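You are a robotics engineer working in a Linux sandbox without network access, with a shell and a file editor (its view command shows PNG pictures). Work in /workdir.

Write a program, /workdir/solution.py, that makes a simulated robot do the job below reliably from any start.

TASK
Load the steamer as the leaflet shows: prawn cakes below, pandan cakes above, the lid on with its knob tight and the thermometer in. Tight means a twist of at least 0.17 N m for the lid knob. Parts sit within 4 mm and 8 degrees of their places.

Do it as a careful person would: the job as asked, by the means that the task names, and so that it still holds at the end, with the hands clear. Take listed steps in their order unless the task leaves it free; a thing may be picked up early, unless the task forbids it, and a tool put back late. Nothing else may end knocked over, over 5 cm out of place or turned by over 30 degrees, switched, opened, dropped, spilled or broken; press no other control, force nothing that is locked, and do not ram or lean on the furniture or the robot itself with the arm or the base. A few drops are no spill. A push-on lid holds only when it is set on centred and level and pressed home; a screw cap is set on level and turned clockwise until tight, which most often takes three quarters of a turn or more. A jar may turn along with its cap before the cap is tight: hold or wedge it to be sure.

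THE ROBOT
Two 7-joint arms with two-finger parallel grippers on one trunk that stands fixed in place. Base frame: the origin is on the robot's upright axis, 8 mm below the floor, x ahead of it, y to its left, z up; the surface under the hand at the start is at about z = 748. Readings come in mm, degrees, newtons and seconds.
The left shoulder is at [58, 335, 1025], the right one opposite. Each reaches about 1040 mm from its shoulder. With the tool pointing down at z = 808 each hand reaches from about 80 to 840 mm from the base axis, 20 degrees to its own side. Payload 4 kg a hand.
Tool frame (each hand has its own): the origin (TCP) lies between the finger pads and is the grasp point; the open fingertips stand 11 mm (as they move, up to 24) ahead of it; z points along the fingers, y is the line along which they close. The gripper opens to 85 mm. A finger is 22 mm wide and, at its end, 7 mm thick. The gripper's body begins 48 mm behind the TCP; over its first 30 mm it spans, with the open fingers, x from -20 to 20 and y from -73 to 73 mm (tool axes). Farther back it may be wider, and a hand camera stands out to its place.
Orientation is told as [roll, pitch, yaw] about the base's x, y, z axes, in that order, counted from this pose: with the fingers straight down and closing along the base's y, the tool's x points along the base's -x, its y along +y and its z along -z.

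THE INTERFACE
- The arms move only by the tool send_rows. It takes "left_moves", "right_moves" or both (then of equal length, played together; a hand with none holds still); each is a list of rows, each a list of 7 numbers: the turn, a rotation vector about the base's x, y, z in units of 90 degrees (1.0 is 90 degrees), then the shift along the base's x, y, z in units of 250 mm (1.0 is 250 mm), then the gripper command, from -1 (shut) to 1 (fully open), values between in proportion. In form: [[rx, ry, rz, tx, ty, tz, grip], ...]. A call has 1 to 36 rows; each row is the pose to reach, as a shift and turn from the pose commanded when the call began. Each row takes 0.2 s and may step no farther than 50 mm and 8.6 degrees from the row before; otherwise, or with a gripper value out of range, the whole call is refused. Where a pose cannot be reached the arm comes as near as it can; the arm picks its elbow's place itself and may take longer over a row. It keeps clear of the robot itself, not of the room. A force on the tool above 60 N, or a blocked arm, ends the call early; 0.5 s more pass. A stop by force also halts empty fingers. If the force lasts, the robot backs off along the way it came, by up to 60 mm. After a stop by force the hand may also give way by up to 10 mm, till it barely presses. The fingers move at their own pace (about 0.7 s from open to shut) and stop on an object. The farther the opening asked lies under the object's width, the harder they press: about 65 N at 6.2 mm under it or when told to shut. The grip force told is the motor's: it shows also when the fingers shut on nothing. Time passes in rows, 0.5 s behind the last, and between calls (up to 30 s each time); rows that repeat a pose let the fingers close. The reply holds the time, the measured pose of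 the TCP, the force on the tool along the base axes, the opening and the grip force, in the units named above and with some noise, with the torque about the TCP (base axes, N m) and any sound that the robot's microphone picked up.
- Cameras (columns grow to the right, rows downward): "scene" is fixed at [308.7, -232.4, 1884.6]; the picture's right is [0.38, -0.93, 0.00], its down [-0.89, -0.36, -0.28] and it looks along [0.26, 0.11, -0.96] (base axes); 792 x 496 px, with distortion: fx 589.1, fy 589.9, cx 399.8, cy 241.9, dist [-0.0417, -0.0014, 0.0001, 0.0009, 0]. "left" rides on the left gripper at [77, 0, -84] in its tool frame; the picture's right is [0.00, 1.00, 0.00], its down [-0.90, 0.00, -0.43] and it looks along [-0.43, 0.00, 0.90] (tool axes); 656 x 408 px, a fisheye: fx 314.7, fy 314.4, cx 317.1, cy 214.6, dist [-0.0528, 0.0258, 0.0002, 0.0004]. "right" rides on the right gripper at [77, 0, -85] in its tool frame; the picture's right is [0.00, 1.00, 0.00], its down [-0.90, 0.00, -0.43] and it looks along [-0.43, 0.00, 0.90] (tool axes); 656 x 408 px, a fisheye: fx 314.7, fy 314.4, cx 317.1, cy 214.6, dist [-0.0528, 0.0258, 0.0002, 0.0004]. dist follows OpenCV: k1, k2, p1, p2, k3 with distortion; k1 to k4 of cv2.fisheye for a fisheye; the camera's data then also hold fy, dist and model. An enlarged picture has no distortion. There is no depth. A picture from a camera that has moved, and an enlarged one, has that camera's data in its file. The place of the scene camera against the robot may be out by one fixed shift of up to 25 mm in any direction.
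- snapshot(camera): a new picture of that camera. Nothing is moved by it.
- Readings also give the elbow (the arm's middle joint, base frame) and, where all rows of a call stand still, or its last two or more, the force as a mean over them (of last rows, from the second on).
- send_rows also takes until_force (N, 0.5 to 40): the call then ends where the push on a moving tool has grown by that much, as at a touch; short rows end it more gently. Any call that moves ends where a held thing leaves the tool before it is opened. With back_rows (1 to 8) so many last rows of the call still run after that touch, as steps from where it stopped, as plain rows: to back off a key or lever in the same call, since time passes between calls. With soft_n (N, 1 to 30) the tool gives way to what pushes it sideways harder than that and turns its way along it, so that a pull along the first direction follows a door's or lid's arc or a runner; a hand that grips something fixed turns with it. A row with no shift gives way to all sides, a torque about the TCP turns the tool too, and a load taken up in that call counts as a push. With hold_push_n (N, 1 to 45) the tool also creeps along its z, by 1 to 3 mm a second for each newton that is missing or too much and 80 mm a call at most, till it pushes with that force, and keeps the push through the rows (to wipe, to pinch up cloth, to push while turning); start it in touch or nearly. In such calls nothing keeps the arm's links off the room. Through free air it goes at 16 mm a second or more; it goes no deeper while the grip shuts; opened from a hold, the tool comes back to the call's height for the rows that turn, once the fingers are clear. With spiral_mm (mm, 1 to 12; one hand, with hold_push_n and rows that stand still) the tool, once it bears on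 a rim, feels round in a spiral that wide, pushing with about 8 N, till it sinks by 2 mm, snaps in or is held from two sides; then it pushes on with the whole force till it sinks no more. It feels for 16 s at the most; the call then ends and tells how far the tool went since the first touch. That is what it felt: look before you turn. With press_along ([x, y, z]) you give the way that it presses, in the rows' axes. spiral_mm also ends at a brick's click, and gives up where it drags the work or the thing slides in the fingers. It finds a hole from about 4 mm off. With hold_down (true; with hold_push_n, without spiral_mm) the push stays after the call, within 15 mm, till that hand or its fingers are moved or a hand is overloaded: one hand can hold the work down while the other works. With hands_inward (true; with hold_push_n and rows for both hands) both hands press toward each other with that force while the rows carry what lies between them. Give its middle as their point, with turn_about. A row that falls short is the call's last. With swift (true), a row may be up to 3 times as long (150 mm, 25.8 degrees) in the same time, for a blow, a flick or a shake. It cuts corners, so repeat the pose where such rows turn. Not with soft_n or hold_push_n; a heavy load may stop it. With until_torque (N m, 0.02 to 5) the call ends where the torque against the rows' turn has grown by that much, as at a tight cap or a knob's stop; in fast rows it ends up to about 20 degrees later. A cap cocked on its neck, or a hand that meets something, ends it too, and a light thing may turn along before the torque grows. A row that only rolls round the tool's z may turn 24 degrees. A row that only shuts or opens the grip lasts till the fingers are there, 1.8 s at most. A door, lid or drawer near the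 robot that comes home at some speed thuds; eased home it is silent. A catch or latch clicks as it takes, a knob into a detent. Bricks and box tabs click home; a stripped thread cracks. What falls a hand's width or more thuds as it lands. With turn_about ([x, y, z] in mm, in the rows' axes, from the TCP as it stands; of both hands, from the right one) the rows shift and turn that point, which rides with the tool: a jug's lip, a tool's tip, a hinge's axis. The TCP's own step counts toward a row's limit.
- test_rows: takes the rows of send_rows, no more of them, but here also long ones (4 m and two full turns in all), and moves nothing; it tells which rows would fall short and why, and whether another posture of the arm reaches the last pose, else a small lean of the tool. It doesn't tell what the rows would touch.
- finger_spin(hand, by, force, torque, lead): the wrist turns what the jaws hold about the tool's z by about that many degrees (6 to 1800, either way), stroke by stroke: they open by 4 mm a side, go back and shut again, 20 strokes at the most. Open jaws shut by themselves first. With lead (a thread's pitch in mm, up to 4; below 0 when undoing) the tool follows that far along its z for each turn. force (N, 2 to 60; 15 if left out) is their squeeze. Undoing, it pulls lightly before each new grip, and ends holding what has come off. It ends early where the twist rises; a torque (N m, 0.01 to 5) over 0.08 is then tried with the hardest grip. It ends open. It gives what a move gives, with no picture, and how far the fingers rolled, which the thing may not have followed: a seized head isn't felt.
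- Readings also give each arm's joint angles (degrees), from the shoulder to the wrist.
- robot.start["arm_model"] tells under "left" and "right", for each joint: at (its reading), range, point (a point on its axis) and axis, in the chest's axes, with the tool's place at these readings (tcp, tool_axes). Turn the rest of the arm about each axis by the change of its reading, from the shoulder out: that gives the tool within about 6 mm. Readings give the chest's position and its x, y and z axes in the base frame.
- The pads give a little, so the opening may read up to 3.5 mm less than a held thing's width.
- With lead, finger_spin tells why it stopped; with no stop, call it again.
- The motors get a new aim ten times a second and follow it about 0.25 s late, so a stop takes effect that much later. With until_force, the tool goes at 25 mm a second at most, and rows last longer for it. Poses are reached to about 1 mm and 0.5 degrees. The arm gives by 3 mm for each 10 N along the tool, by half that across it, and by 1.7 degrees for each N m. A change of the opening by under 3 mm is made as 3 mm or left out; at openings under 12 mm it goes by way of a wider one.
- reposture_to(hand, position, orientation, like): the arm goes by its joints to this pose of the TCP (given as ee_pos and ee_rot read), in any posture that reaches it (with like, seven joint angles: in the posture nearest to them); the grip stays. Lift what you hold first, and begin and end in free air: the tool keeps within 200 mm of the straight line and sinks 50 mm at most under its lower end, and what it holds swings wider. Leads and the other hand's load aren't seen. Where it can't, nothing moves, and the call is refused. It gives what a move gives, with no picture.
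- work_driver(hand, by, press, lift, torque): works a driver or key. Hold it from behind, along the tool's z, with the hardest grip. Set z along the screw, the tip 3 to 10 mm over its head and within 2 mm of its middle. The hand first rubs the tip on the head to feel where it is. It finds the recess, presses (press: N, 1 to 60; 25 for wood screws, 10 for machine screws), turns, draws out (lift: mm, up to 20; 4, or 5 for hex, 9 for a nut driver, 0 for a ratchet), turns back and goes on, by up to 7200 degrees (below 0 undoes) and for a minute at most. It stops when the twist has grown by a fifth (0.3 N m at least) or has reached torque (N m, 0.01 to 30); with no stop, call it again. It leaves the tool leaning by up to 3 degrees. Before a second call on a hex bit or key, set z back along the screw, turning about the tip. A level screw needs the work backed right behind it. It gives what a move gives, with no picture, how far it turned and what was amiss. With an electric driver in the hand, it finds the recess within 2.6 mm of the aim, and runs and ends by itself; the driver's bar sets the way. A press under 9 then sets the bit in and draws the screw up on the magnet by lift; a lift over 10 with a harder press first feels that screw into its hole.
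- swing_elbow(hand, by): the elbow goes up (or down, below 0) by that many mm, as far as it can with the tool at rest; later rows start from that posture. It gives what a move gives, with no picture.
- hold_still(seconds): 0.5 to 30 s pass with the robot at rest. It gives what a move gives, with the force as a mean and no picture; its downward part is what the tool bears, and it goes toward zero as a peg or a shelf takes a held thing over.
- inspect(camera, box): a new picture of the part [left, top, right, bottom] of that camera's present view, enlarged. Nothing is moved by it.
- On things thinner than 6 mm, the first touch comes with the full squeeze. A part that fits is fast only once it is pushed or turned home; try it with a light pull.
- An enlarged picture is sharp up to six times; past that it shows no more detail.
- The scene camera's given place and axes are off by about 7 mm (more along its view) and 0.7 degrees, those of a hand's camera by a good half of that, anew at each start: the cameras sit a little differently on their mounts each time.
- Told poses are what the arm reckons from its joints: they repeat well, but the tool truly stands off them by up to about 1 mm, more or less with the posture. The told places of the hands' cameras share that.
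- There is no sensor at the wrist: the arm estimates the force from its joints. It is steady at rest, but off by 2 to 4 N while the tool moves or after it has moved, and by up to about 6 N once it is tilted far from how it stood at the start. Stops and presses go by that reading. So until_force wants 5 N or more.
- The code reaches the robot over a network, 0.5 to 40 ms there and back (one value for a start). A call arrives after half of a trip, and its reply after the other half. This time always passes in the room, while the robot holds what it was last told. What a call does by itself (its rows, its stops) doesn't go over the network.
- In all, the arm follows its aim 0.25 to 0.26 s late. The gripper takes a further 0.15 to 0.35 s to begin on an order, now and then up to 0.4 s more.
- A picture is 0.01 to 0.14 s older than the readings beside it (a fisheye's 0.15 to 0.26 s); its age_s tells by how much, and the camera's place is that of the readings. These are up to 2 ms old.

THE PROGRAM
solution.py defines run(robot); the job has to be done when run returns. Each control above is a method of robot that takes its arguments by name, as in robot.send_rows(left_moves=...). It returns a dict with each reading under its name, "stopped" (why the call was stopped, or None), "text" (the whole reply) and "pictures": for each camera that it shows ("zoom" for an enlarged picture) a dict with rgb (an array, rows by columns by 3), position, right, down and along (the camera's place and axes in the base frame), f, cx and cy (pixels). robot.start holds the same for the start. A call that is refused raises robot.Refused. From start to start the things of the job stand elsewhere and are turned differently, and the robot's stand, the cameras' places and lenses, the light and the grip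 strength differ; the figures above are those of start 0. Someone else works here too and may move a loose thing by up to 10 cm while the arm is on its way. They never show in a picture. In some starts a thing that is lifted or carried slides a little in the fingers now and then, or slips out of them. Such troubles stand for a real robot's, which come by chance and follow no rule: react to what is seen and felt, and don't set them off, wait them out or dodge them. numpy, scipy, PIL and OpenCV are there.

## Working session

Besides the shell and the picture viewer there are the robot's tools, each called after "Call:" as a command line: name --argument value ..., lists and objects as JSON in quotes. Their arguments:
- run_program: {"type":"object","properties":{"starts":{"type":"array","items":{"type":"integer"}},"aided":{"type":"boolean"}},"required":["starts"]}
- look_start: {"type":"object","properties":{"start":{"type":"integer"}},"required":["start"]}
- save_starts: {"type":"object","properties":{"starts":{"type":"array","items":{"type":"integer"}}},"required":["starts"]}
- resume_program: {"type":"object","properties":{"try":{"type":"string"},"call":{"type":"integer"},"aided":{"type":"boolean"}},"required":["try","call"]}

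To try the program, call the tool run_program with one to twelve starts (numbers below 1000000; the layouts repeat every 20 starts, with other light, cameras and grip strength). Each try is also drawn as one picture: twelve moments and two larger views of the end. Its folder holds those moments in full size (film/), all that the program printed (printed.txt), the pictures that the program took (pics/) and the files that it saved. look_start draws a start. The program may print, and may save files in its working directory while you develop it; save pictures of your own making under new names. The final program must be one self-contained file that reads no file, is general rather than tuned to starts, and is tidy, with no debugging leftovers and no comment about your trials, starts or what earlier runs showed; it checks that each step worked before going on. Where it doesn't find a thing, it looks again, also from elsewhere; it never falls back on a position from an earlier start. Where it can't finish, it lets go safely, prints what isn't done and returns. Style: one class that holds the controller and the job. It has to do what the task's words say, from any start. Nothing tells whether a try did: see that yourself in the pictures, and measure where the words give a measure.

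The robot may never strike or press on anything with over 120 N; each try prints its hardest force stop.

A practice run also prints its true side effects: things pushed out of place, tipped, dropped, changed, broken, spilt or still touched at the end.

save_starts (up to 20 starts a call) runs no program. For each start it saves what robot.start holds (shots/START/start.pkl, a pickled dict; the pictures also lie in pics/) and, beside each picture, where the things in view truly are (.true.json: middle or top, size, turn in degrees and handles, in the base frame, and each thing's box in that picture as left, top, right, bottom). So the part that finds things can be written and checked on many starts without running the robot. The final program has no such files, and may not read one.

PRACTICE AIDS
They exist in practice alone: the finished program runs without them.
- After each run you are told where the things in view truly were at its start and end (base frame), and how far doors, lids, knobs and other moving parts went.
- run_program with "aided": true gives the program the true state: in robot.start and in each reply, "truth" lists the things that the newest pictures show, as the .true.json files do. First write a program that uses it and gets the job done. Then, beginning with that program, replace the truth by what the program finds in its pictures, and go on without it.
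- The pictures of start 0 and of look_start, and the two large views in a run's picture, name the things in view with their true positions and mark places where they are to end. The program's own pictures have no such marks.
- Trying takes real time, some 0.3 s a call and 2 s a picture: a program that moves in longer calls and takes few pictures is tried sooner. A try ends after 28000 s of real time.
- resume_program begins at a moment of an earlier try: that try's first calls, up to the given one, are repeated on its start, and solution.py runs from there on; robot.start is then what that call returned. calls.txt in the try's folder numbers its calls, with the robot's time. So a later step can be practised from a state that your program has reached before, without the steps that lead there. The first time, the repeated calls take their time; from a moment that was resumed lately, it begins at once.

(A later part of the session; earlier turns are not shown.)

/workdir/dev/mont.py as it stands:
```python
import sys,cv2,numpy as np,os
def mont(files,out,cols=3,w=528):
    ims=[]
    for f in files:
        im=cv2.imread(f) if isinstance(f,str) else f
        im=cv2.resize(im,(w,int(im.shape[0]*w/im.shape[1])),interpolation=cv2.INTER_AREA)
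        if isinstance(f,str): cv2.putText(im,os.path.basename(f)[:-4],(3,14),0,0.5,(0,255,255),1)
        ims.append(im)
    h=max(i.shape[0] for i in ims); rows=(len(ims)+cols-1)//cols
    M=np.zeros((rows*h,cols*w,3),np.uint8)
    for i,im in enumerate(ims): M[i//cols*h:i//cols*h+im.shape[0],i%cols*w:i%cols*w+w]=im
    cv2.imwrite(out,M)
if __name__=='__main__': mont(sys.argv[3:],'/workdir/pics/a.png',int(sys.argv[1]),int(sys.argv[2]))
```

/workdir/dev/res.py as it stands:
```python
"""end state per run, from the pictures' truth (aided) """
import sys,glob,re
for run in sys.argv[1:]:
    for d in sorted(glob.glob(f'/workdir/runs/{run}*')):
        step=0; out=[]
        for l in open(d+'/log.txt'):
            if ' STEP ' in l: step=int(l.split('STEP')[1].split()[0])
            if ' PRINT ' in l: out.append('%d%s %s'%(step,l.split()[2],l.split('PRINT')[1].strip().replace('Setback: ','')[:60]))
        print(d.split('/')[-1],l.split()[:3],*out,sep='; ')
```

Call:
run_program --starts '[410,412,414,417,418,419,401,403,406,408]' --aided true

```text
start 410: the program ran to its end; ended at 906 s after 460 calls; force stops 0; side effects: none; picture: runs/064_start410/film.png
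truly, at the start (base frame, mm): steamer pot middle [433.0, 2.0, 768.0], turned 96.0 degrees; steamer tier middle [581.0, 265.0, 753.0], turned -86.0 degrees; prawn rice cake middle [389.0, 381.0, 743.0], turned -162.0 degrees; prawn rice cake middle [326.0, 296.0, 743.0], turned -107.0 degrees; prawn rice cake middle [379.0, 149.0, 743.0], turned -82.0 degrees; prawn rice cake middle [436.0, 313.0, 743.0], turned -79.0 degrees; prawn rice cake middle [316.0, 447.0, 743.0], turned -1.0 degrees; steamer tier middle [592.0, -206.0, 753.0], turned -80.0 degrees; pandan rice cake middle [476.0, 461.0, 743.0], turned 110.0 degrees; pandan rice cake middle [324.0, 215.0, 743.0], turned 73.0 degrees; pandan rice cake middle [409.0, 223.0, 743.0], turned -84.0 degrees; pandan rice cake middle [366.0, -152.0, 743.0], turned 156.0 degrees; pandan rice cake middle [431.0, -258.0, 743.0], turned -33.0 degrees; steamer lid middle [463.0, -508.0, 756.0], turned 180.0 degrees; thermometer middle [771.0, -336.0, 747.0], turned -37.0 degrees; lid knob middle [715.0, -496.0, 742.0], turned -126.0 degrees
truly, at the end (base frame, mm): steamer pot middle [433.0, 2.0, 768.0], turned 96.0 degrees; steamer tier middle [433.0, 2.0, 821.0], turned -84.0 degrees; prawn rice cake middle [412.0, 50.0, 818.0], turned 120.0 degrees; prawn rice cake middle [379.0, -5.0, 818.0], turned -89.0 degrees; steamer tier middle [433.0, 2.0, 859.0], turned -12.0 degrees; pandan rice cake middle [379.0, -4.0, 856.0], turned 176.0 degrees; pandan rice cake middle [412.0, 51.0, 856.0], turned 32.0 degrees; pandan rice cake middle [479.0, -25.0, 856.0], turned -106.0 degrees; pandan rice cake middle [422.0, -49.0, 856.0], turned -78.0 degrees; pandan rice cake middle [472.0, 38.0, 856.0], turned -3.0 degrees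; steamer lid middle [433.0, 2.0, 900.0], turned -84.0 degrees; thermometer middle [771.0, -336.0, 747.0], turned -37.0 degrees; lid knob middle [433.0, 2.0, 926.0], turned -65.0 degrees; thermometer rest middle [623.0, -428.0, 747.0], turned -85.0 degrees; slotted steel die middle [452.0, -696.0, 740.0], turned -85.0 degrees; wooden cradle middle [586.0, -783.0, 738.0], turned -85.0 degrees
drop at 145
Setback: the upper tier slipped out of the right hand
drop at 121
Setback: the lid slipped out of the right hand
lid off by 8
The steamer is loaded.

start 412: the program ran to its end; ended at 1109 s after 564 calls; force stops 0; side effects: none; picture: runs/064_start412/film.png
truly, at the start (base frame, mm): steamer pot middle [584.0, -51.0, 774.0], turned -93.0 degrees; steamer tier middle [703.0, 163.0, 759.0], turned -7.0 degrees; prawn rice cake middle [454.0, 101.0, 749.0], turned -65.0 degrees; prawn rice cake middle [442.0, 418.0, 749.0], turned 172.0 degrees; prawn rice cake middle [536.0, 400.0, 749.0], turned 146.0 degrees; prawn rice cake middle [715.0, 331.0, 749.0], turned -140.0 degrees; prawn rice cake middle [466.0, 312.0, 749.0], turned 158.0 degrees; steamer tier middle [689.0, -273.0, 759.0], turned -90.0 degrees; pandan rice cake middle [555.0, 276.0, 749.0], turned -9.0 degrees; pandan rice cake middle [390.0, -32.0, 749.0], turned -121.0 degrees; pandan rice cake middle [538.0, 188.0, 749.0], turned -84.0 degrees; pandan rice cake middle [476.0, -198.0, 749.0], turned 105.0 degrees; pandan rice cake middle [510.0, -282.0, 749.0], turned 53.0 degrees; steamer lid middle [488.0, -477.0, 762.0], turned -92.0 degrees; thermometer middle [800.0, -485.0, 752.0], turned -136.0 degrees; lid knob middle [634.0, -410.0, 748.0], turned -153.0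 degrees
truly, at the end (base frame, mm): steamer pot middle [583.0, -50.0, 774.0], turned -93.0 degrees; steamer tier middle [585.0, -48.0, 827.0], turned -21.0 degrees; prawn rice cake middle [533.0, -45.0, 824.0], turned 156.0 degrees; steamer tier middle [585.0, -50.0, 865.0], turned -94.0 degrees; pandan rice cake middle [573.0, 3.0, 862.0], turned -81.0 degrees; pandan rice cake middle [534.0, -46.0, 862.0], turned 9.0 degrees; pandan rice cake middle [628.0, -83.0, 862.0], turned -114.0 degrees; pandan rice cake middle [567.0, -99.0, 862.0], turned -150.0 degrees; pandan rice cake middle [630.0, -22.0, 862.0], turned 140.0 degrees; steamer lid middle [584.0, -52.0, 909.0], turned -93.0 degrees; thermometer middle [800.0, -485.0, 752.0], turned -136.0 degrees; lid knob middle [585.0, -51.0, 935.0], turned -89.0 degrees; thermometer rest middle [653.0, -511.0, 753.0], turned -92.0 degrees; slotted steel die middle [448.0, -753.0, 746.0], turned -92.0 degrees
drop at 164
Setback: the upper tier slipped out of the right hand
drop at 116
Setback: the lid slipped out of the right hand
Setback: the lid is nowhere to be seen
lid off by 11
The steamer is loaded.

start 414: the program ran to its end; ended at 972 s after 523 calls; force stops 0; side effects: none; picture: runs/064_start414/film.png
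truly, at the start (base frame, mm): steamer pot middle [575.0, 102.0, 769.0], turned -84.0 degrees; steamer tier middle [619.0, 325.0, 754.0], turned 92.0 degrees; prawn rice cake middle [368.0, 564.0, 744.0], turned 77.0 degrees; prawn rice cake middle [373.0, 384.0, 744.0], turned -93.0 degrees; prawn rice cake middle [587.0, 483.0, 744.0], turned 110.0 degrees; prawn rice cake middle [455.0, 404.0, 744.0], turned -68.0 degrees; prawn rice cake middle [474.0, 524.0, 744.0], turned -81.0 degrees; steamer tier middle [645.0, -107.0, 754.0], turned -85.0 degrees; pandan rice cake middle [448.0, 257.0, 744.0], turned -81.0 degrees; pandan rice cake middle [358.0, 175.0, 744.0], turned 127.0 degrees; pandan rice cake middle [471.0, 332.0, 744.0], turned -85.0 degrees; pandan rice cake middle [453.0, -81.0, 744.0], turned -87.0 degrees; pandan rice cake middle [421.0, -175.0, 744.0], turned -4.0 degrees; steamer lid middle [506.0, -341.0, 757.0], turned 12.0 degrees; thermometer middle [477.0, -183.0, 747.0], turned 66.0 degrees; lid knob middle [801.0, -309.0, 743.0], turned 111.0 degrees
truly, at the end (base frame, mm): steamer pot middle [575.0, 102.0, 769.0], turned -84.0 degrees; steamer tier middle [575.0, 103.0, 822.0], turned 60.0 degrees; prawn rice cake middle [554.0, 151.0, 819.0], turned 32.0 degrees; steamer tier middle [576.0, 103.0, 860.0], turned -84.0 degrees; pandan rice cake middle [623.0, 78.0, 857.0], turned -87.0 degrees; pandan rice cake middle [555.0, 152.0, 857.0], turned 12.0 degrees; pandan rice cake middle [615.0, 140.0, 857.0], turned -56.0 degrees; pandan rice cake middle [524.0, 97.0, 857.0], turned -129.0 degrees; pandan rice cake middle [566.0, 51.0, 857.0], turned 51.0 degrees; steamer lid middle [577.0, 102.0, 901.0], turned -84.0 degrees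; thermometer middle [477.0, -183.0, 747.0], turned 66.0 degrees; lid knob middle [577.0, 102.0, 927.0], turned 2.0 degrees; thermometer rest middle [687.0, -327.0, 748.0], turned -85.0 degrees; slotted steel die middle [513.0, -592.0, 741.0], turned -85.0 degrees; brass die middle [515.0, -682.0, 741.0], turned -85.0 degrees
drop at 67
Setback: the upper tier slipped out of the right hand
Setback: the lid slipped out of the right hand
Setback: the knob slipped out of the right hand
lid off by 6
The steamer is loaded.

start 417: the program ran to its end; ended at 972 s after 476 calls; force stops 0; side effects: none; picture: runs/064_start417/film.png
truly, at the start (base frame, mm): steamer pot middle [563.0, -46.0, 774.0], turned -86.0 degrees; steamer tier middle [581.0, 193.0, 759.0], turned -86.0 degrees; prawn rice cake middle [367.0, 431.0, 749.0], turned -75.0 degrees; prawn rice cake middle [507.0, 418.0, 749.0], turned 66.0 degrees; prawn rice cake middle [613.0, 439.0, 749.0], turned 23.0 degrees; prawn rice cake middle [735.0, 374.0, 749.0], turned 105.0 degrees; prawn rice cake middle [529.0, 339.0, 749.0], turned -96.0 degrees; steamer tier middle [659.0, -269.0, 759.0], turned -87.0 degrees; pandan rice cake middle [425.0, 197.0, 749.0], turned -79.0 degrees; pandan rice cake middle [405.0, 99.0, 749.0], turned 63.0 degrees; pandan rice cake middle [429.0, 280.0, 749.0], turned 147.0 degrees; pandan rice cake middle [435.0, -199.0, 749.0], turned 33.0 degrees; pandan rice cake middle [516.0, -305.0, 749.0], turned -94.0 degrees; steamer lid middle [490.0, -453.0, 762.0], turned -85.0 degrees; thermometer middle [627.0, -539.0, 757.0], turned 49.0 degrees; lid knob middle [753.0, -395.0, 748.0], turned 101.0 degrees
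truly, at the end (base frame, mm): steamer pot middle [563.0, -46.0, 774.0], turned -86.0 degrees; steamer tier middle [563.0, -44.0, 827.0], turned -86.0 degrees; prawn rice cake middle [551.0, -96.0, 824.0], turned 1.0 degrees; steamer tier middle [563.0, -45.0, 865.0], turned -86.0 degrees; pandan rice cake middle [550.0, -97.0, 862.0], turned -159.0 degrees; pandan rice cake middle [510.0, -49.0, 862.0], turned 104.0 degrees; pandan rice cake middle [543.0, 4.0, 862.0], turned 92.0 degrees; pandan rice cake middle [603.0, -11.0, 862.0], turned 61.0 degrees; pandan rice cake middle [609.0, -73.0, 862.0], turned -174.0 degrees; steamer lid middle [564.0, -47.0, 906.0], turned -85.0 degrees; thermometer middle [627.0, -539.0, 757.0], turned 49.0 degrees; lid knob middle [564.0, -47.0, 932.0], turned 93.0 degrees; thermometer rest middle [677.0, -477.0, 758.0], turned 93.0 degrees; slotted steel die middle [497.0, -738.0, 746.0], turned -87.0 degrees; brass die middle [498.0, -828.0, 746.0], turned -87.0 degrees
Setback: the prawn cake 7 is not where it was
drop at 141
Setback: the upper tier slipped out of the right hand
drop at 68
Setback: the lid slipped out of the right hand
lid off by 8
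The steamer is loaded.

start 418: the program ran to its end; ended at 1516 s after 629 calls; force stops 0; side effects: none; picture: runs/064_start418/film.png
truly, at the start (base frame, mm): steamer pot middle [456.0, -115.0, 783.0], turned -95.0 degrees; steamer tier middle [541.0, 96.0, 768.0], turned -94.0 degrees; prawn rice cake middle [350.0, 253.0, 758.0], turned 25.0 degrees; prawn rice cake middle [366.0, 79.0, 758.0], turned 178.0 degrees; prawn rice cake middle [459.0, 279.0, 758.0], turned -149.0 degrees; prawn rice cake middle [281.0, -94.0, 758.0], turned -83.0 degrees; prawn rice cake middle [362.0, 340.0, 758.0], turned 115.0 degrees; steamer tier middle [532.0, -363.0, 768.0], turned -91.0 degrees; pandan rice cake middle [698.0, 199.0, 758.0], turned -100.0 degrees; pandan rice cake middle [384.0, 164.0, 758.0], turned -35.0 degrees; pandan rice cake middle [288.0, 143.0, 758.0], turned 34.0 degrees; pandan rice cake middle [276.0, -174.0, 758.0], turned 77.0 degrees; pandan rice cake middle [294.0, -271.0, 758.0], turned -59.0 degrees; steamer lid middle [355.0, -462.0, 771.0], turned -91.0 degrees; thermometer middle [521.0, -642.0, 766.0], turned -135.0 degrees; lid knob middle [647.0, -515.0, 757.0], turned -149.0 degrees
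truly, at the end (base frame, mm): steamer pot middle [456.0, -115.0, 783.0], turned -95.0 degrees; steamer tier middle [456.0, -114.0, 836.0], turned -96.0 degrees; prawn rice cake middle [404.0, -110.0, 833.0], turned -8.0 degrees; prawn rice cake middle [445.0, -64.0, 833.0], turned 136.0 degrees; prawn rice cake middle [496.0, -150.0, 833.0], turned -179.0 degrees; prawn rice cake middle [435.0, -164.0, 833.0], turned -17.0 degrees; steamer tier middle [458.0, -115.0, 874.0], turned -24.0 degrees; pandan rice cake middle [447.0, -63.0, 871.0], turned -165.0 degrees; pandan rice cake middle [405.0, -110.0, 871.0], turned -17.0 degrees; pandan rice cake middle [436.0, -163.0, 871.0], turned -80.0 degrees; pandan rice cake middle [504.0, -88.0, 871.0], turned -169.0 degrees; pandan rice cake middle [498.0, -151.0, 871.0], turned -89.0 degrees; steamer lid middle [517.0, -380.0, 770.0], turned 145.0 degrees; thermometer middle [521.0, -642.0, 766.0], turned -135.0 degrees; lid knob middle [647.0, -515.0, 757.0], turned -149.0 degrees; thermometer rest middle [520.0, -553.0, 762.0], turned -93.0 degrees
Setback: the fingers did not close on the prawn cake 5
drop at 112
Setback: the upper tier slipped out of the right hand
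drop at 97
Setback: the lid slipped out of the right hand
Setback: the lid is nowhere to be seen
Setback: the lid is nowhere to be seen
Setback: the lid is nowhere to be seen
Setback: the lid is nowhere to be seen
Setback: the lid is nowhere to be seen
Setback: the lid is nowhere to be seen
Not done: the lid, the knob, tightening the knob, straightening the lid

start 419: the program ran to its end; ended at 901 s after 450 calls; force stops 0; side effects: none; picture: runs/064_start419/film.png
truly, at the start (base frame, mm): steamer pot middle [528.0, -111.0, 775.0], turned -90.0 degrees; steamer tier middle [668.0, 105.0, 760.0], turned -89.0 degrees; prawn rice cake middle [425.0, 300.0, 750.0], turned -96.0 degrees; prawn rice cake middle [410.0, 178.0, 750.0], turned 77.0 degrees; prawn rice cake middle [500.0, 335.0, 750.0], turned 5.0 degrees; prawn rice cake middle [679.0, 323.0, 750.0], turned 166.0 degrees; prawn rice cake middle [518.0, 247.0, 750.0], turned -62.0 degrees; steamer tier middle [634.0, -334.0, 760.0], turned -93.0 degrees; pandan rice cake middle [431.0, 377.0, 750.0], turned -5.0 degrees; pandan rice cake middle [484.0, 41.0, 750.0], turned 109.0 degrees; pandan rice cake middle [485.0, 153.0, 750.0], turned -99.0 degrees; pandan rice cake middle [495.0, -278.0, 750.0], turned -169.0 degrees; pandan rice cake middle [397.0, -342.0, 750.0], turned 81.0 degrees; steamer lid middle [484.0, -491.0, 763.0], turned -95.0 degrees; thermometer middle [650.0, -689.0, 758.0], turned -164.0 degrees; lid knob middle [716.0, -503.0, 749.0], turned 128.0 degrees
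truly, at the end (base frame, mm): steamer pot middle [528.0, -111.0, 775.0], turned -90.0 degrees; steamer tier middle [528.0, -110.0, 828.0], turned -90.0 degrees; prawn rice cake middle [571.0, -79.0, 825.0], turned 137.0 degrees; steamer tier middle [529.0, -111.0, 866.0], turned -90.0 degrees; pandan rice cake middle [573.0, -80.0, 863.0], turned -78.0 degrees; pandan rice cake middle [513.0, -161.0, 863.0], turned 121.0 degrees; pandan rice cake middle [514.0, -60.0, 863.0], turned 177.0 degrees; pandan rice cake middle [476.0, -110.0, 863.0], turned -122.0 degrees; pandan rice cake middle [572.0, -142.0, 863.0], turned 44.0 degrees; steamer lid middle [527.0, -111.0, 907.0], turned -90.0 degrees; thermometer middle [650.0, -689.0, 758.0], turned -164.0 degrees; lid knob middle [527.0, -111.0, 933.0], turned 162.0 degrees; thermometer rest middle [635.0, -549.0, 754.0], turned -93.0 degrees; slotted steel die middle [428.0, -789.0, 747.0], turned -93.0 degrees; brass die middle [419.0, -879.0, 747.0], turned -93.0 degrees; wooden cradle middle [548.0, -895.0, 745.0], turned -93.0 degrees
drop at 75
Setback: the upper tier slipped out of the right hand
drop at 136
Setback: the lid slipped out of the right hand
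lid off by 9
The steamer is loaded.

start 401: the program ran to its end; ended at 1364 s after 585 calls; force stops 0; side effects: none; picture: runs/064_start401/film.png
truly, at the start (base frame, mm): steamer pot middle [549.0, -92.0, 773.0], turned -89.0 degrees; steamer tier middle [674.0, 254.0, 758.0], turned 50.0 degrees; prawn rice cake middle [484.0, 353.0, 748.0], turned -116.0 degrees; prawn rice cake middle [392.0, 282.0, 748.0], turned -96.0 degrees; prawn rice cake middle [490.0, 262.0, 748.0], turned 2.0 degrees; prawn rice cake middle [392.0, 137.0, 748.0], turned -18.0 degrees; prawn rice cake middle [437.0, 47.0, 748.0], turned -89.0 degrees; steamer tier middle [625.0, -300.0, 758.0], turned -90.0 degrees; pandan rice cake middle [606.0, 52.0, 748.0], turned 8.0 degrees; pandan rice cake middle [491.0, 129.0, 748.0], turned 152.0 degrees; pandan rice cake middle [399.0, 402.0, 748.0], turned -51.0 degrees; pandan rice cake middle [463.0, -315.0, 748.0], turned 131.0 degrees; pandan rice cake middle [375.0, -288.0, 748.0], turned 145.0 degrees; steamer lid middle [468.0, -559.0, 761.0], turned 179.0 degrees; thermometer middle [647.0, -627.0, 745.0], turned -152.0 degrees; lid knob middle [741.0, -448.0, 747.0], turned -52.0 degrees
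truly, at the end (base frame, mm): steamer pot middle [549.0, -92.0, 773.0], turned -89.0 degrees; steamer tier middle [548.0, -90.0, 826.0], turned -17.0 degrees; prawn rice cake middle [496.0, -91.0, 823.0], turned -122.0 degrees; prawn rice cake middle [532.0, -40.0, 823.0], turned -156.0 degrees; prawn rice cake middle [533.0, -141.0, 823.0], turned -81.0 degrees; prawn rice cake middle [592.0, -121.0, 823.0], turned -89.0 degrees; steamer tier middle [550.0, -89.0, 864.0], turned -17.0 degrees; pandan rice cake middle [593.0, -57.0, 861.0], turned -159.0 degrees; pandan rice cake middle [534.0, -39.0, 861.0], turned 104.0 degrees; pandan rice cake middle [535.0, -140.0, 861.0], turned 82.0 degrees; pandan rice cake middle [497.0, -89.0, 861.0], turned 132.0 degrees; pandan rice cake middle [593.0, -119.0, 861.0], turned 98.0 degrees; steamer lid middle [444.0, -334.0, 760.0], turned 31.0 degrees; thermometer middle [647.0, -627.0, 745.0], turned -152.0 degrees; lid knob middle [741.0, -448.0, 747.0], turned -52.0 degrees; thermometer rest middle [639.0, -514.0, 752.0], turned -90.0 degrees
drop at 91
Setback: the upper tier slipped out of the right hand
drop at 97
Setback: the lid slipped out of the right hand
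Setback: the lid is nowhere to be seen
Setback: the lid is nowhere to be seen
Setback: the lid is nowhere to be seen
Setback: the lid is nowhere to be seen
Setback: the lid is nowhere to be seen
Setback: the lid is nowhere to be seen
Not done: the lid, the knob, tightening the knob, straightening the lid

start 403: the program ran to its end; ended at 1133 s after 529 calls; force stops 0; side effects: none; picture: runs/064_start403/film.png
truly, at the start (base frame, mm): steamer pot middle [469.0, -3.0, 775.0], turned -87.0 degrees; steamer tier middle [538.0, 226.0, 760.0], turned -90.0 degrees; prawn rice cake middle [514.0, 403.0, 750.0], turned 6.0 degrees; prawn rice cake middle [380.0, 198.0, 750.0], turned 169.0 degrees; prawn rice cake middle [376.0, 477.0, 750.0], turned -29.0 degrees; prawn rice cake middle [341.0, 374.0, 750.0], turned 132.0 degrees; prawn rice cake middle [589.0, 377.0, 750.0], turned 4.0 degrees; steamer tier middle [538.0, -240.0, 760.0], turned -92.0 degrees; pandan rice cake middle [432.0, 383.0, 750.0], turned 56.0 degrees; pandan rice cake middle [291.0, 151.0, 750.0], turned 0.0 degrees; pandan rice cake middle [357.0, 279.0, 750.0], turned -161.0 degrees; pandan rice cake middle [336.0, -176.0, 750.0], turned 165.0 degrees; pandan rice cake middle [389.0, -251.0, 750.0], turned 0.0 degrees; steamer lid middle [380.0, -391.0, 763.0], turned -92.0 degrees; thermometer middle [414.0, -578.0, 747.0], turned 125.0 degrees; lid knob middle [713.0, -335.0, 749.0], turned -74.0 degrees
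truly, at the end (base frame, mm): steamer pot middle [469.0, -3.0, 775.0], turned -87.0 degrees; steamer tier middle [470.0, -2.0, 828.0], turned -87.0 degrees; prawn rice cake middle [514.0, -31.0, 825.0], turned -176.0 degrees; prawn rice cake middle [456.0, -54.0, 825.0], turned -71.0 degrees; prawn rice cake middle [511.0, 32.0, 825.0], turned 160.0 degrees; steamer tier middle [471.0, -2.0, 866.0], turned -88.0 degrees; pandan rice cake middle [514.0, -32.0, 863.0], turned 5.0 degrees; pandan rice cake middle [417.0, -5.0, 863.0], turned 39.0 degrees; pandan rice cake middle [453.0, 47.0, 863.0], turned 142.0 degrees; pandan rice cake middle [512.0, 30.0, 863.0], turned 169.0 degrees; pandan rice cake middle [456.0, -54.0, 863.0], turned 141.0 degrees; steamer lid middle [470.0, -3.0, 907.0], turned -87.0 degrees; thermometer middle [414.0, -578.0, 747.0], turned 125.0 degrees; lid knob middle [470.0, -3.0, 933.0], turned 21.0 degrees; thermometer rest middle [541.0, -455.0, 754.0], turned -92.0 degrees; slotted steel die middle [336.0, -697.0, 747.0], turned -92.0 degrees
drop at 108
Setback: the upper tier slipped out of the right hand
Setback: the pandan cake 1 slipped out of the right hand
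Setback: the pandan cake 2 slipped out of the right hand
drop at 146
Setback: the lid slipped out of the right hand
lid off by 7
The steamer is loaded.

start 406: the program ran to its end; ended at 1390 s after 643 calls; force stops 0; side effects: none; picture: runs/064_start406/film.png
truly, at the start (base frame, mm): steamer pot middle [515.0, 9.0, 783.0], turned -90.0 degrees; steamer tier middle [621.0, 226.0, 768.0], turned -88.0 degrees; prawn rice cake middle [374.0, 446.0, 758.0], turned -43.0 degrees; prawn rice cake middle [383.0, 305.0, 758.0], turned 136.0 degrees; prawn rice cake middle [464.0, 408.0, 758.0], turned -153.0 degrees; prawn rice cake middle [479.0, 329.0, 758.0], turned -1.0 degrees; prawn rice cake middle [586.0, 381.0, 758.0], turned 133.0 degrees; steamer tier middle [561.0, -233.0, 768.0], turned -90.0 degrees; pandan rice cake middle [570.0, 466.0, 758.0], turned 149.0 degrees; pandan rice cake middle [359.0, 170.0, 758.0], turned -104.0 degrees; pandan rice cake middle [467.0, 198.0, 758.0], turned -17.0 degrees; pandan rice cake middle [692.0, 55.0, 758.0], turned 103.0 degrees; pandan rice cake middle [391.0, -259.0, 758.0], turned 69.0 degrees; steamer lid middle [436.0, -511.0, 771.0], turned -167.0 degrees; thermometer middle [706.0, -369.0, 766.0], turned -65.0 degrees; lid knob middle [392.0, -187.0, 757.0], turned 75.0 degrees
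truly, at the end (base frame, mm): steamer pot middle [515.0, 10.0, 783.0], turned -90.0 degrees; steamer tier middle [515.0, 9.0, 836.0], turned -90.0 degrees; prawn rice cake middle [498.0, 60.0, 833.0], turned 41.0 degrees; steamer tier middle [514.0, 10.0, 874.0], turned -90.0 degrees; pandan rice cake middle [499.0, 61.0, 871.0], turned 137.0 degrees; pandan rice cake middle [461.0, 11.0, 871.0], turned -92.0 degrees; pandan rice cake middle [557.0, -21.0, 871.0], turned -28.0 degrees; pandan rice cake middle [557.0, 41.0, 871.0], turned 79.0 degrees; pandan rice cake middle [497.0, -41.0, 871.0], turned 106.0 degrees; steamer lid middle [515.0, 12.0, 915.0], turned -90.0 degrees; thermometer middle [706.0, -369.0, 766.0], turned -65.0 degrees; lid knob middle [515.0, 12.0, 941.0], turned 124.0 degrees; thermometer rest middle [612.0, -431.0, 762.0], turned -90.0 degrees; slotted steel die middle [416.0, -680.0, 755.0], turned -90.0 degrees; wooden cradle middle [540.0, -781.0, 753.0], turned -90.0 degrees; brass die middle [410.0, -770.0, 755.0], turned -90.0 degrees
drop at 48
Setback: the upper tier slipped out of the right hand
drop at 139
Setback: the lid slipped out of the right hand
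Setback: the lid is nowhere to be seen
Setback: the lid is nowhere to be seen
Setback: the lid is nowhere to be seen
Setback: the lid is nowhere to be seen
lid off by 6
The steamer is loaded.

start 408: the program ran to its end; ended at 1109 s after 518 calls; force stops 0; side effects: none; picture: runs/064_start408/film.png
truly, at the start (base frame, mm): steamer pot middle [526.0, -107.0, 778.0], turned -92.0 degrees; steamer tier middle [650.0, 151.0, 763.0], turned -107.0 degrees; prawn rice cake middle [409.0, 288.0, 753.0], turned -92.0 degrees; prawn rice cake middle [389.0, 50.0, 753.0], turned 114.0 degrees; prawn rice cake middle [469.0, 217.0, 753.0], turned -80.0 degrees; prawn rice cake middle [551.0, 364.0, 753.0], turned 41.0 degrees; prawn rice cake middle [385.0, 219.0, 753.0], turned 22.0 degrees; steamer tier middle [605.0, -335.0, 763.0], turned -92.0 degrees; pandan rice cake middle [470.0, 58.0, 753.0], turned -103.0 degrees; pandan rice cake middle [398.0, 360.0, 753.0], turned 63.0 degrees; pandan rice cake middle [485.0, 128.0, 753.0], turned -104.0 degrees; pandan rice cake middle [346.0, -148.0, 753.0], turned 22.0 degrees; pandan rice cake middle [461.0, -279.0, 753.0], turned -27.0 degrees; steamer lid middle [455.0, -579.0, 766.0], turned -103.0 degrees; thermometer middle [627.0, -486.0, 756.0], turned -45.0 degrees; lid knob middle [372.0, -373.0, 752.0], turned -36.0 degrees
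truly, at the end (base frame, mm): steamer pot middle [526.0, -107.0, 778.0], turned -92.0 degrees; steamer tier middle [526.0, -107.0, 831.0], turned -164.0 degrees; prawn rice cake middle [509.0, -158.0, 828.0], turned -53.0 degrees; steamer tier middle [526.0, -108.0, 869.0], turned -20.0 degrees; pandan rice cake middle [474.0, -106.0, 866.0], turned 171.0 degrees; pandan rice cake middle [508.0, -157.0, 866.0], turned -167.0 degrees; pandan rice cake middle [513.0, -57.0, 866.0], turned -118.0 degrees; pandan rice cake middle [570.0, -78.0, 866.0], turned -24.0 degrees; pandan rice cake middle [568.0, -140.0, 866.0], turned -73.0 degrees; steamer lid middle [526.0, -107.0, 910.0], turned -92.0 degrees; thermometer middle [627.0, -486.0, 756.0], turned -45.0 degrees; lid knob middle [526.0, -107.0, 936.0], turned 2.0 degrees; thermometer rest middle [608.0, -551.0, 757.0], turned -92.0 degrees; slotted steel die middle [404.0, -793.0, 750.0], turned -92.0 degrees; wooden cradle middle [525.0, -898.0, 748.0], turned -92.0 degrees
Setback: the prawn cake 7 slipped out of the left hand
Setback: the prawn cake 14 slipped out of the left hand
drop at 161
Setback: the upper tier slipped out of the right hand
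drop at 105
Setback: the lid slipped out of the right hand
lid off by 11
The steamer is loaded.
```

```bash
cd /workdir && python3 dev/res.py 064; cat dev/rg.sh; cat dev/vt.py; grep -n "STEP 10" runs/064_start412/log.txt; awk '/STEP 10/{f=1} f' runs/064_start412/log.txt | cut -c1-200
```

```text
064_start401; ['1852', '1364', '#585']; 5#154 the upper tier slipped out of the right hand; 7#285 the lid slipped out of the right hand; 7#337 the lid is nowhere to be seen; 7#384 the lid is nowhere to be seen; 7#432 the lid is nowhere to be seen; 7#483 the lid is nowhere to be seen; 7#531 the lid is nowhere to be seen; 7#580 the lid is nowhere to be seen; 8#585 Not done: the lid, the knob, tightening the knob, straighten
064_start403; ['1903', '1133', '#529']; 5#165 the upper tier slipped out of the right hand; 6#204 the pandan cake 1 slipped out of the right hand; 6#289 the pandan cake 2 slipped out of the right hand; 7#347 the lid slipped out of the right hand; 11#529 The steamer is loaded.
064_start406; ['1886', '1390', '#643']; 5#154 the upper tier slipped out of the right hand; 7#274 the lid slipped out of the right hand; 7#326 the lid is nowhere to be seen; 7#375 the lid is nowhere to be seen; 7#421 the lid is nowhere to be seen; 7#468 the lid is nowhere to be seen; 11#643 The steamer is loaded.
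064_start408; ['1903', '1109', '#518']; 4#115 the prawn cake 7 slipped out of the left hand; 4#147 the prawn cake 14 slipped out of the left hand; 5#212 the upper tier slipped out of the right hand; 7#337 the lid slipped out of the right hand; 11#518 The steamer is loaded.
064_start410; ['1310', '906', '#460']; 5#162 the upper tier slipped out of the right hand; 7#291 the lid slipped out of the right hand; 11#460 The steamer is loaded.
064_start412; ['1990', '1109', '#564']; 5#162 the upper tier slipped out of the right hand; 7#287 the lid slipped out of the right hand; 7#341 the lid is nowhere to be seen; 11#564 The steamer is loaded.
064_start414; ['1462', '972', '#523']; 5#157 the upper tier slipped out of the right hand; 7#275 the lid slipped out of the right hand; 8#363 the knob slipped out of the right hand; 11#523 The steamer is loaded.
064_start417; ['1668', '972', '#476']; 4#108 the prawn cake 7 is not where it was; 5#180 the upper tier slipped out of the right hand; 7#305 the lid slipped out of the right hand; 11#476 The steamer is loaded.
064_start418; ['1992', '1516', '#629']; 4#78 the fingers did not close on the prawn cake 5; 5#189 the upper tier slipped out of the right hand; 7#316 the lid slipped out of the right hand; 7#369 the lid is nowhere to be seen; 7#423 the lid is nowhere to be seen; 7#469 the lid is nowhere to be seen; 7#521 the lid is nowhere to be seen; 7#572 the lid is nowhere to be seen; 7#624 the lid is nowhere to be seen; 8#629 Not done: the lid, the knob, tightening the knob, straighten
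064_start419; ['1527', '901', '#450']; 5#154 the upper tier slipped out of the right hand; 7#281 the lid slipped out of the right hand; 11#450 The steamer is loaded.
#!/bin/bash
# rg.sh run from to [pattern] [width]
awk -v a=$2 -v b=$3 '{n=substr($3,2)+0} n>=a && n<=b' /workdir/runs/$1/log.txt | grep -v -E "seated.*score 0\.[0-3]|listcomp.*score 0\.[0-5]|note_cakes|likely_places.*score 0\.[0-4]" | grep -E "${4:-.}" | sed -E 's/^ *[0-9]+ +[0-9]+ //; s/ +/ /g; s/\[ /[/g; s/ \]/]/g; s/steamer //; s/stopped in row ([0-9]+) \((left|right) hand\): the force on the tool changed.*/TOUCH/; s/\. / /g; s/\.\]/]/g' | cut -c1-${5:-170}
import sys,pickle,glob,time,os
sys.path.insert(0,'/workdir/dev')
from sol import *
from mont import mont
np.set_printoptions(precision=2,suppress=True,linewidth=220)
def load(f,x=None):
    p=pickle.load(open(f+'.pkl','rb'))
    if isinstance(p['hand'],str):
        h=p['hand']; p['name']=h; p['hand']=(*p['poses'][h],p.get('opening',{h:85})[h])
    return p if x is None else corrected(p,x[p['name']])
def corrected(pic,x):
    A=np.stack([pic['right'],pic['down'],pic['along']],1); B=A@turn(x[3:6])
    return {**pic,'position':pic['position']+A@x[:3],'right':B[:,0],'down':B[:,1],'along':B[:,2]}
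def draw(pic,items,k=1):
    im=cv2.resize(pic['rgb'][...,::-1],None,fx=k,fy=k,interpolation=cv2.INTER_CUBIC)
    for shape,f in items:
        for u in outline(pic,shape,f[0],f[1])[1]:
            u=(u+.5+.5j)*k-.5-.5j; cv2.circle(im,(int(u.real*16),int(u.imag*16)),20,(255,0,255),-1,cv2.LINE_AA,4)
    return im
def truth(run): return pickle.load(open(run+'/truth.pkl','rb'))
def get(T,n,p): return sorted([t for t in T if t['name']==n],key=lambda t:norm(np.array(t['centre'][:2])-p[:2]))[0]
def foot(t): return np.array([*t['centre'][:2],t['foot_top_z'][0]])
import json
def shot(s,h):
    st=pickle.load(open(f'/workdir/shots/{s}/start.pkl','rb')); p=dict(st['pictures'][h])
    p['hand']=(np.array(st[h+'_ee_pos']),Rotation.from_euler('xyz',st[h+'_ee_rot'],degrees=True).as_matrix()@np.diag([-1.,1,-1]),85)
    T={}
    for c in('scene','left','right'):
        for t in json.load(open(f'/workdir/shots/{s}/pics/000_{c}.true.json'))['things']: T[(t['name'],tuple(t['centre']))]=t
    return p,list(T.values())
SHOTS=list(range(20))+list(range(200,260))
def pl(run,n):
    p=pickle.load(open(f'/workdir/runs/{run}/p{n:03d}.pkl','rb')); p['rgb']=cv2.imdecode(p.pop('png'),1); return p
def drawf(pic,fs,k=1): return draw(pic,[(f.shape,(f.at,f.axes)) for f in fs],k)
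def pics_of(run,caller):
    return [int(l.split('PIC')[1].split()[0]) for l in open(f'/workdir/runs/{run}/log.txt') if ' PIC ' in l and l.split()[-1]==caller]
def sheet(ims,cols,w,out='/workdir/pics/a.png'):
    h=int(max(i.shape[0]*w/i.shape[1] for i in ims)); S=np.zeros((-(-len(ims)//cols)*h,cols*w,3),np.uint8)
    for k,i in enumerate(ims):
        j=cv2.resize(i,(w,int(i.shape[0]*w/i.shape[1])),interpolation=cv2.INTER_AREA); S[k//cols*h:k//cols*h+len(j),k%cols*w:k%cols*w+w]=j
    cv2.imwrite(out,S)
807:1932  1045 #535 STEP 10 straighten_lid
1932  1045 #535 STEP 10 straighten_lid
1934  1048 #536 l unwind<park [ 520.1  220.2 1109. ] h0 l0 e [ 0.1  0.2 -1. ] 0.4 F [ 0.2 -1.2 -1. ] M-0.21 o 44.5 0.0 j [ 48  29  63  69 -26  95   9]  
1937  1054 #538 l travel<travel [519.6 358.8 977.5] h-0 l0 e [-0.4 -0.4 -0.6] 0.4 F [-1.1 -1.2 -0.8] M-0.21 o 44.5 0.1 j [ 1 24  7 89 -3 67  6]  
1939  1059 #539 r unwind<make_ready [ 519.9 -219.3 1110.4] h0 l0 e [-0.1  0.7  0.4] 0.6 F [1.8 1.6 1.7] M0.04 o 36.5 0.1 j [ 22  22  13  68  -5  91 -10]  
1941  1064 #541 r travel<travel [ 552.6  -48.7 1058.9] h-1 l25 e [-0.2 -0.6 -0.5] 0.3 F [2.1 1.4 1.5] M-0.11 o 85.2 0.2 j [ 42  22   6  82  16  57 -45]  
1942  1064 #542 PIC 136 right look_at_large
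1943  1064 #542     fit fit_turned steamer lid [587.2 -49.  882.7] yaw 0.0 tilt 0.5 score 0.73 ERR [ 0.  -0.   2.7] yaw 94.0 ttilt 0
1943  1064 #542     locate look_at_large steamer lid [587.2 -49.  882.6] yaw -93.6 tilt 0.5 score 0.86 ERR [0.  0.  2.6] yaw 0.4 ttilt 0
1945  1064 #542     fit fit_turned steamer lid [587.2 -49.  882.7] yaw 0.0 tilt 0.5 score 0.73 ERR [ 0.  -0.   2.7] yaw 94.0 ttilt 0
1947  1070 #543 r travel<travel [586.6 -49.4 977.2] h30 l0 e [-0.6 -0.4 -0.3] 0.4 F [2.7 1.5 0.8] M0.03 o 48.5 0.1 j [26 43 -6 55  4 82 -1]  
1947  1070 #544 r move<straighten_lid [587.3 -49.8 953.5] h30 l0 e [ 0.1 -0.8 -0. ] 0.4 F [1.7 0.2 0.5] M0.01 o 48.5 0.1 j [25 44 -6 58  4 78 -1]  
1951  1072 #545 r move<set_opening [586.9 -49.4 953.4] h30 l0 e [-0.3 -0.4 -0.1] 0.4 F [1.3 0.7 0.3] M0.02 o 34.8 26.8 j [25 44 -6 58  4 78 -1]  
1954  1073 #546 r move<straighten_lid [587.5 -50.  966.3] h30 l0 e [ 0.3 -1.  -0.2] 0.4 F [ 1.   0.9 -5.6] M-0.05 o 34.8 26.4 j [26 44 -6 57  4 80 -1]  
1954  1074 #547 r move<straighten_lid [577.5 -46.  966.6] h30 l0 e [ 0.1 -0.9  0.1] 0.4 F [ 1.3  1.  -4.1] M-0.09 o 34.8 27.2 j [26 42 -6 59  4 79 -2]  
1955  1075 #548 r move<straighten_lid [577.5 -46.2 962. ] h30 l0 e [ 0.1 -1.1 -0.5] 0.4 F [ 1.6  0.2 -4.7] M-0.03 o 34.8 26.2 j [26 43 -6 59  4 78 -2]  
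1956  1076 #549 r move<set_opening [577.3 -45.4 963.1] h30 l0 e [-0.1 -0.3  0.6] 0.4 F [0.6 1.2 1.6] M-0.12 o 48.5 0.0 j [26 42 -6 59  4 78 -2]  
1957  1077 #550 r move<straighten_lid [577.2 -46.  991.5] h30 l0 e [-0.2 -0.9 -1. ] 0.4 F [0.8 0.6 1.4] M0.12 o 48.5 0.1 j [26 42 -6 56  4 83 -1]  
1958  1080 #551 r travel<travel [ 554.8  -48.9 1059.3] h-2 l25 e [-0.4 -0.8 -0.1] 0.3 F [ 1.5 -0.1  1.7] M0.05 o 85.2 0.1 j [ 42  22   6  82  16  57 -45]  
1959  1080 #552 PIC 137 right look_at_large
1960  1080 #552     fit fit_turned steamer lid [579.8 -47.7 885.8] yaw 0.0 tilt 4.9 score 0.72 ERR [0.  0.1 2.7] yaw 94.0 ttilt 6
1960  1080 #552     locate look_at_large steamer lid [579.8 -47.6 885.7] yaw -93.8 tilt 5.0 score 0.84 ERR [0.1 0.2 2.6] yaw 0.2 ttilt 6
1961  1080 #552     fit fit_turned steamer lid [582.1 -47.1 892.8] yaw 0.0 tilt 2.7 score 0.64 ERR [1.3 0.5 9.8] yaw 94.0 ttilt 6
1964  1086 #553 r travel<travel [588.2 -49.5 980.3] h60 l5 e [ 0.1 -1.2 -0.5] 0.3 F [2.4 2.1 1.3] M0.14 o 48.5 0.0 j [ 22  47 -13  48   6  90  29]  
1964  1088 #554 r move<straighten_lid [585.5 -48.9 956.2] h60 l5 e [-0.5 -0.7 -0.6] 0.2 F [1.9 2.1 0.2] M-0.02 o 48.5 0.1 j [ 22  48 -13  52   7  85  28]  
1966  1089 #555 r move<set_opening [585.5 -49.  956.7] h60 l5 e [-0.5 -0.8 -0.1] 0.3 F [1.9 1.9 0.5] M-0.03 o 34.8 26.7 j [ 22  48 -13  52   6  85  28]  
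1970  1091 #556 r move<straighten_lid [585.8 -48.9 967.9] h60 l5 e [-0.2 -0.7  0.1] 0.3 F [ 1.1 -0.1 -5.5] M0.01 o 34.8 26.1 j [ 22  47 -13  50   6  87  28]  
1972  1093 #557 r move<straighten_lid [583.5 -52.5 963.8] h61 l0 e [-0.3 -0.9 -0.5] 0.1 F [ 1.   0.1 -4.8] M-0.14 o 34.8 27.3 j [ 22  43 -12  59   9  78  28]  
1976  1095 #558 r move<straighten_lid [583.8 -52.  956.9] h61 l0 e [-0.  -0.4  0.6] 0.2 F [ 2.4  2.6 -2.6] M0.22 o 34.8 26.7 j [ 22  43 -12  60   9  78  28]  
1978  1096 #559 r move<straighten_lid [584.1 -51.7 956.5] h61 l0 e [ 0.3 -0.1  2. ] 0.2 F [2.9 3.2 1.1] M0.29 o 34.8 26.4 j [ 22  43 -12  60   9  77  28]  
1981  1097 #560 r move<set_opening [584.1 -51.9 956.8] h61 l0 e [ 0.3 -0.3  2.3] 0.1 F [1.6 0.9 0.6] M0.01 o 48.5 0.0 j [ 22  43 -12  60   9  78  28]  
1982  1098 #561 r move<release [583.8 -52.4 990.4] h61 l0 e [-0.  -0.8 -0.1] 0.1 F [ 0.8  0.5 -0.3] M0.04 o 48.5 0.1 j [ 22  42 -12  55   8  83  28]  
1984  1102 #562 r travel<travel [ 552.1  -50.3 1059.6] h-2 l25 e [-0.2 -0.4  0.2] 0.3 F [ 0.6 -0.3  1.2] M0.03 o 85.2 0.0 j [ 42  21   6  83  16  57 -45]  
1984  1102 #563 PIC 138 right look_at_large
1986  1102 #563     fit fit_turned steamer lid [583.4 -52.4 884.8] yaw 0.0 tilt 1.9 score 0.72 ERR [-0.   0.2  1.8] yaw 93.0 ttilt 2
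1986  1102 #563     locate look_at_large steamer lid [583.4 -52.3 884.6] yaw -92.8 tilt 2.0 score 0.85 ERR [-0.   0.3  1.6] yaw 0.2 ttilt 2
1987  1102 #563     fit fit_turned steamer lid [583.4 -52.4 884.8] yaw 0.0 tilt 1.9 score 0.72 ERR [-0.   0.2  1.8] yaw 93.0 ttilt 2
1987  1102 #563 STEP 11 stand_back
1990  1109 #564 r travel<travel [ 519.4 -461.9  977.6] h0 l0 e [-0.6 -1.1 -0.5] 0.4 F [2.1 1.8 1. ] M-0.01 o 85.2 0.0 j [-10  26  10  86  -4  68  20]  
1990  1109 #564 PRINT The steamer is loaded.
1990  1109 #564 END cpu 214.303638096
```

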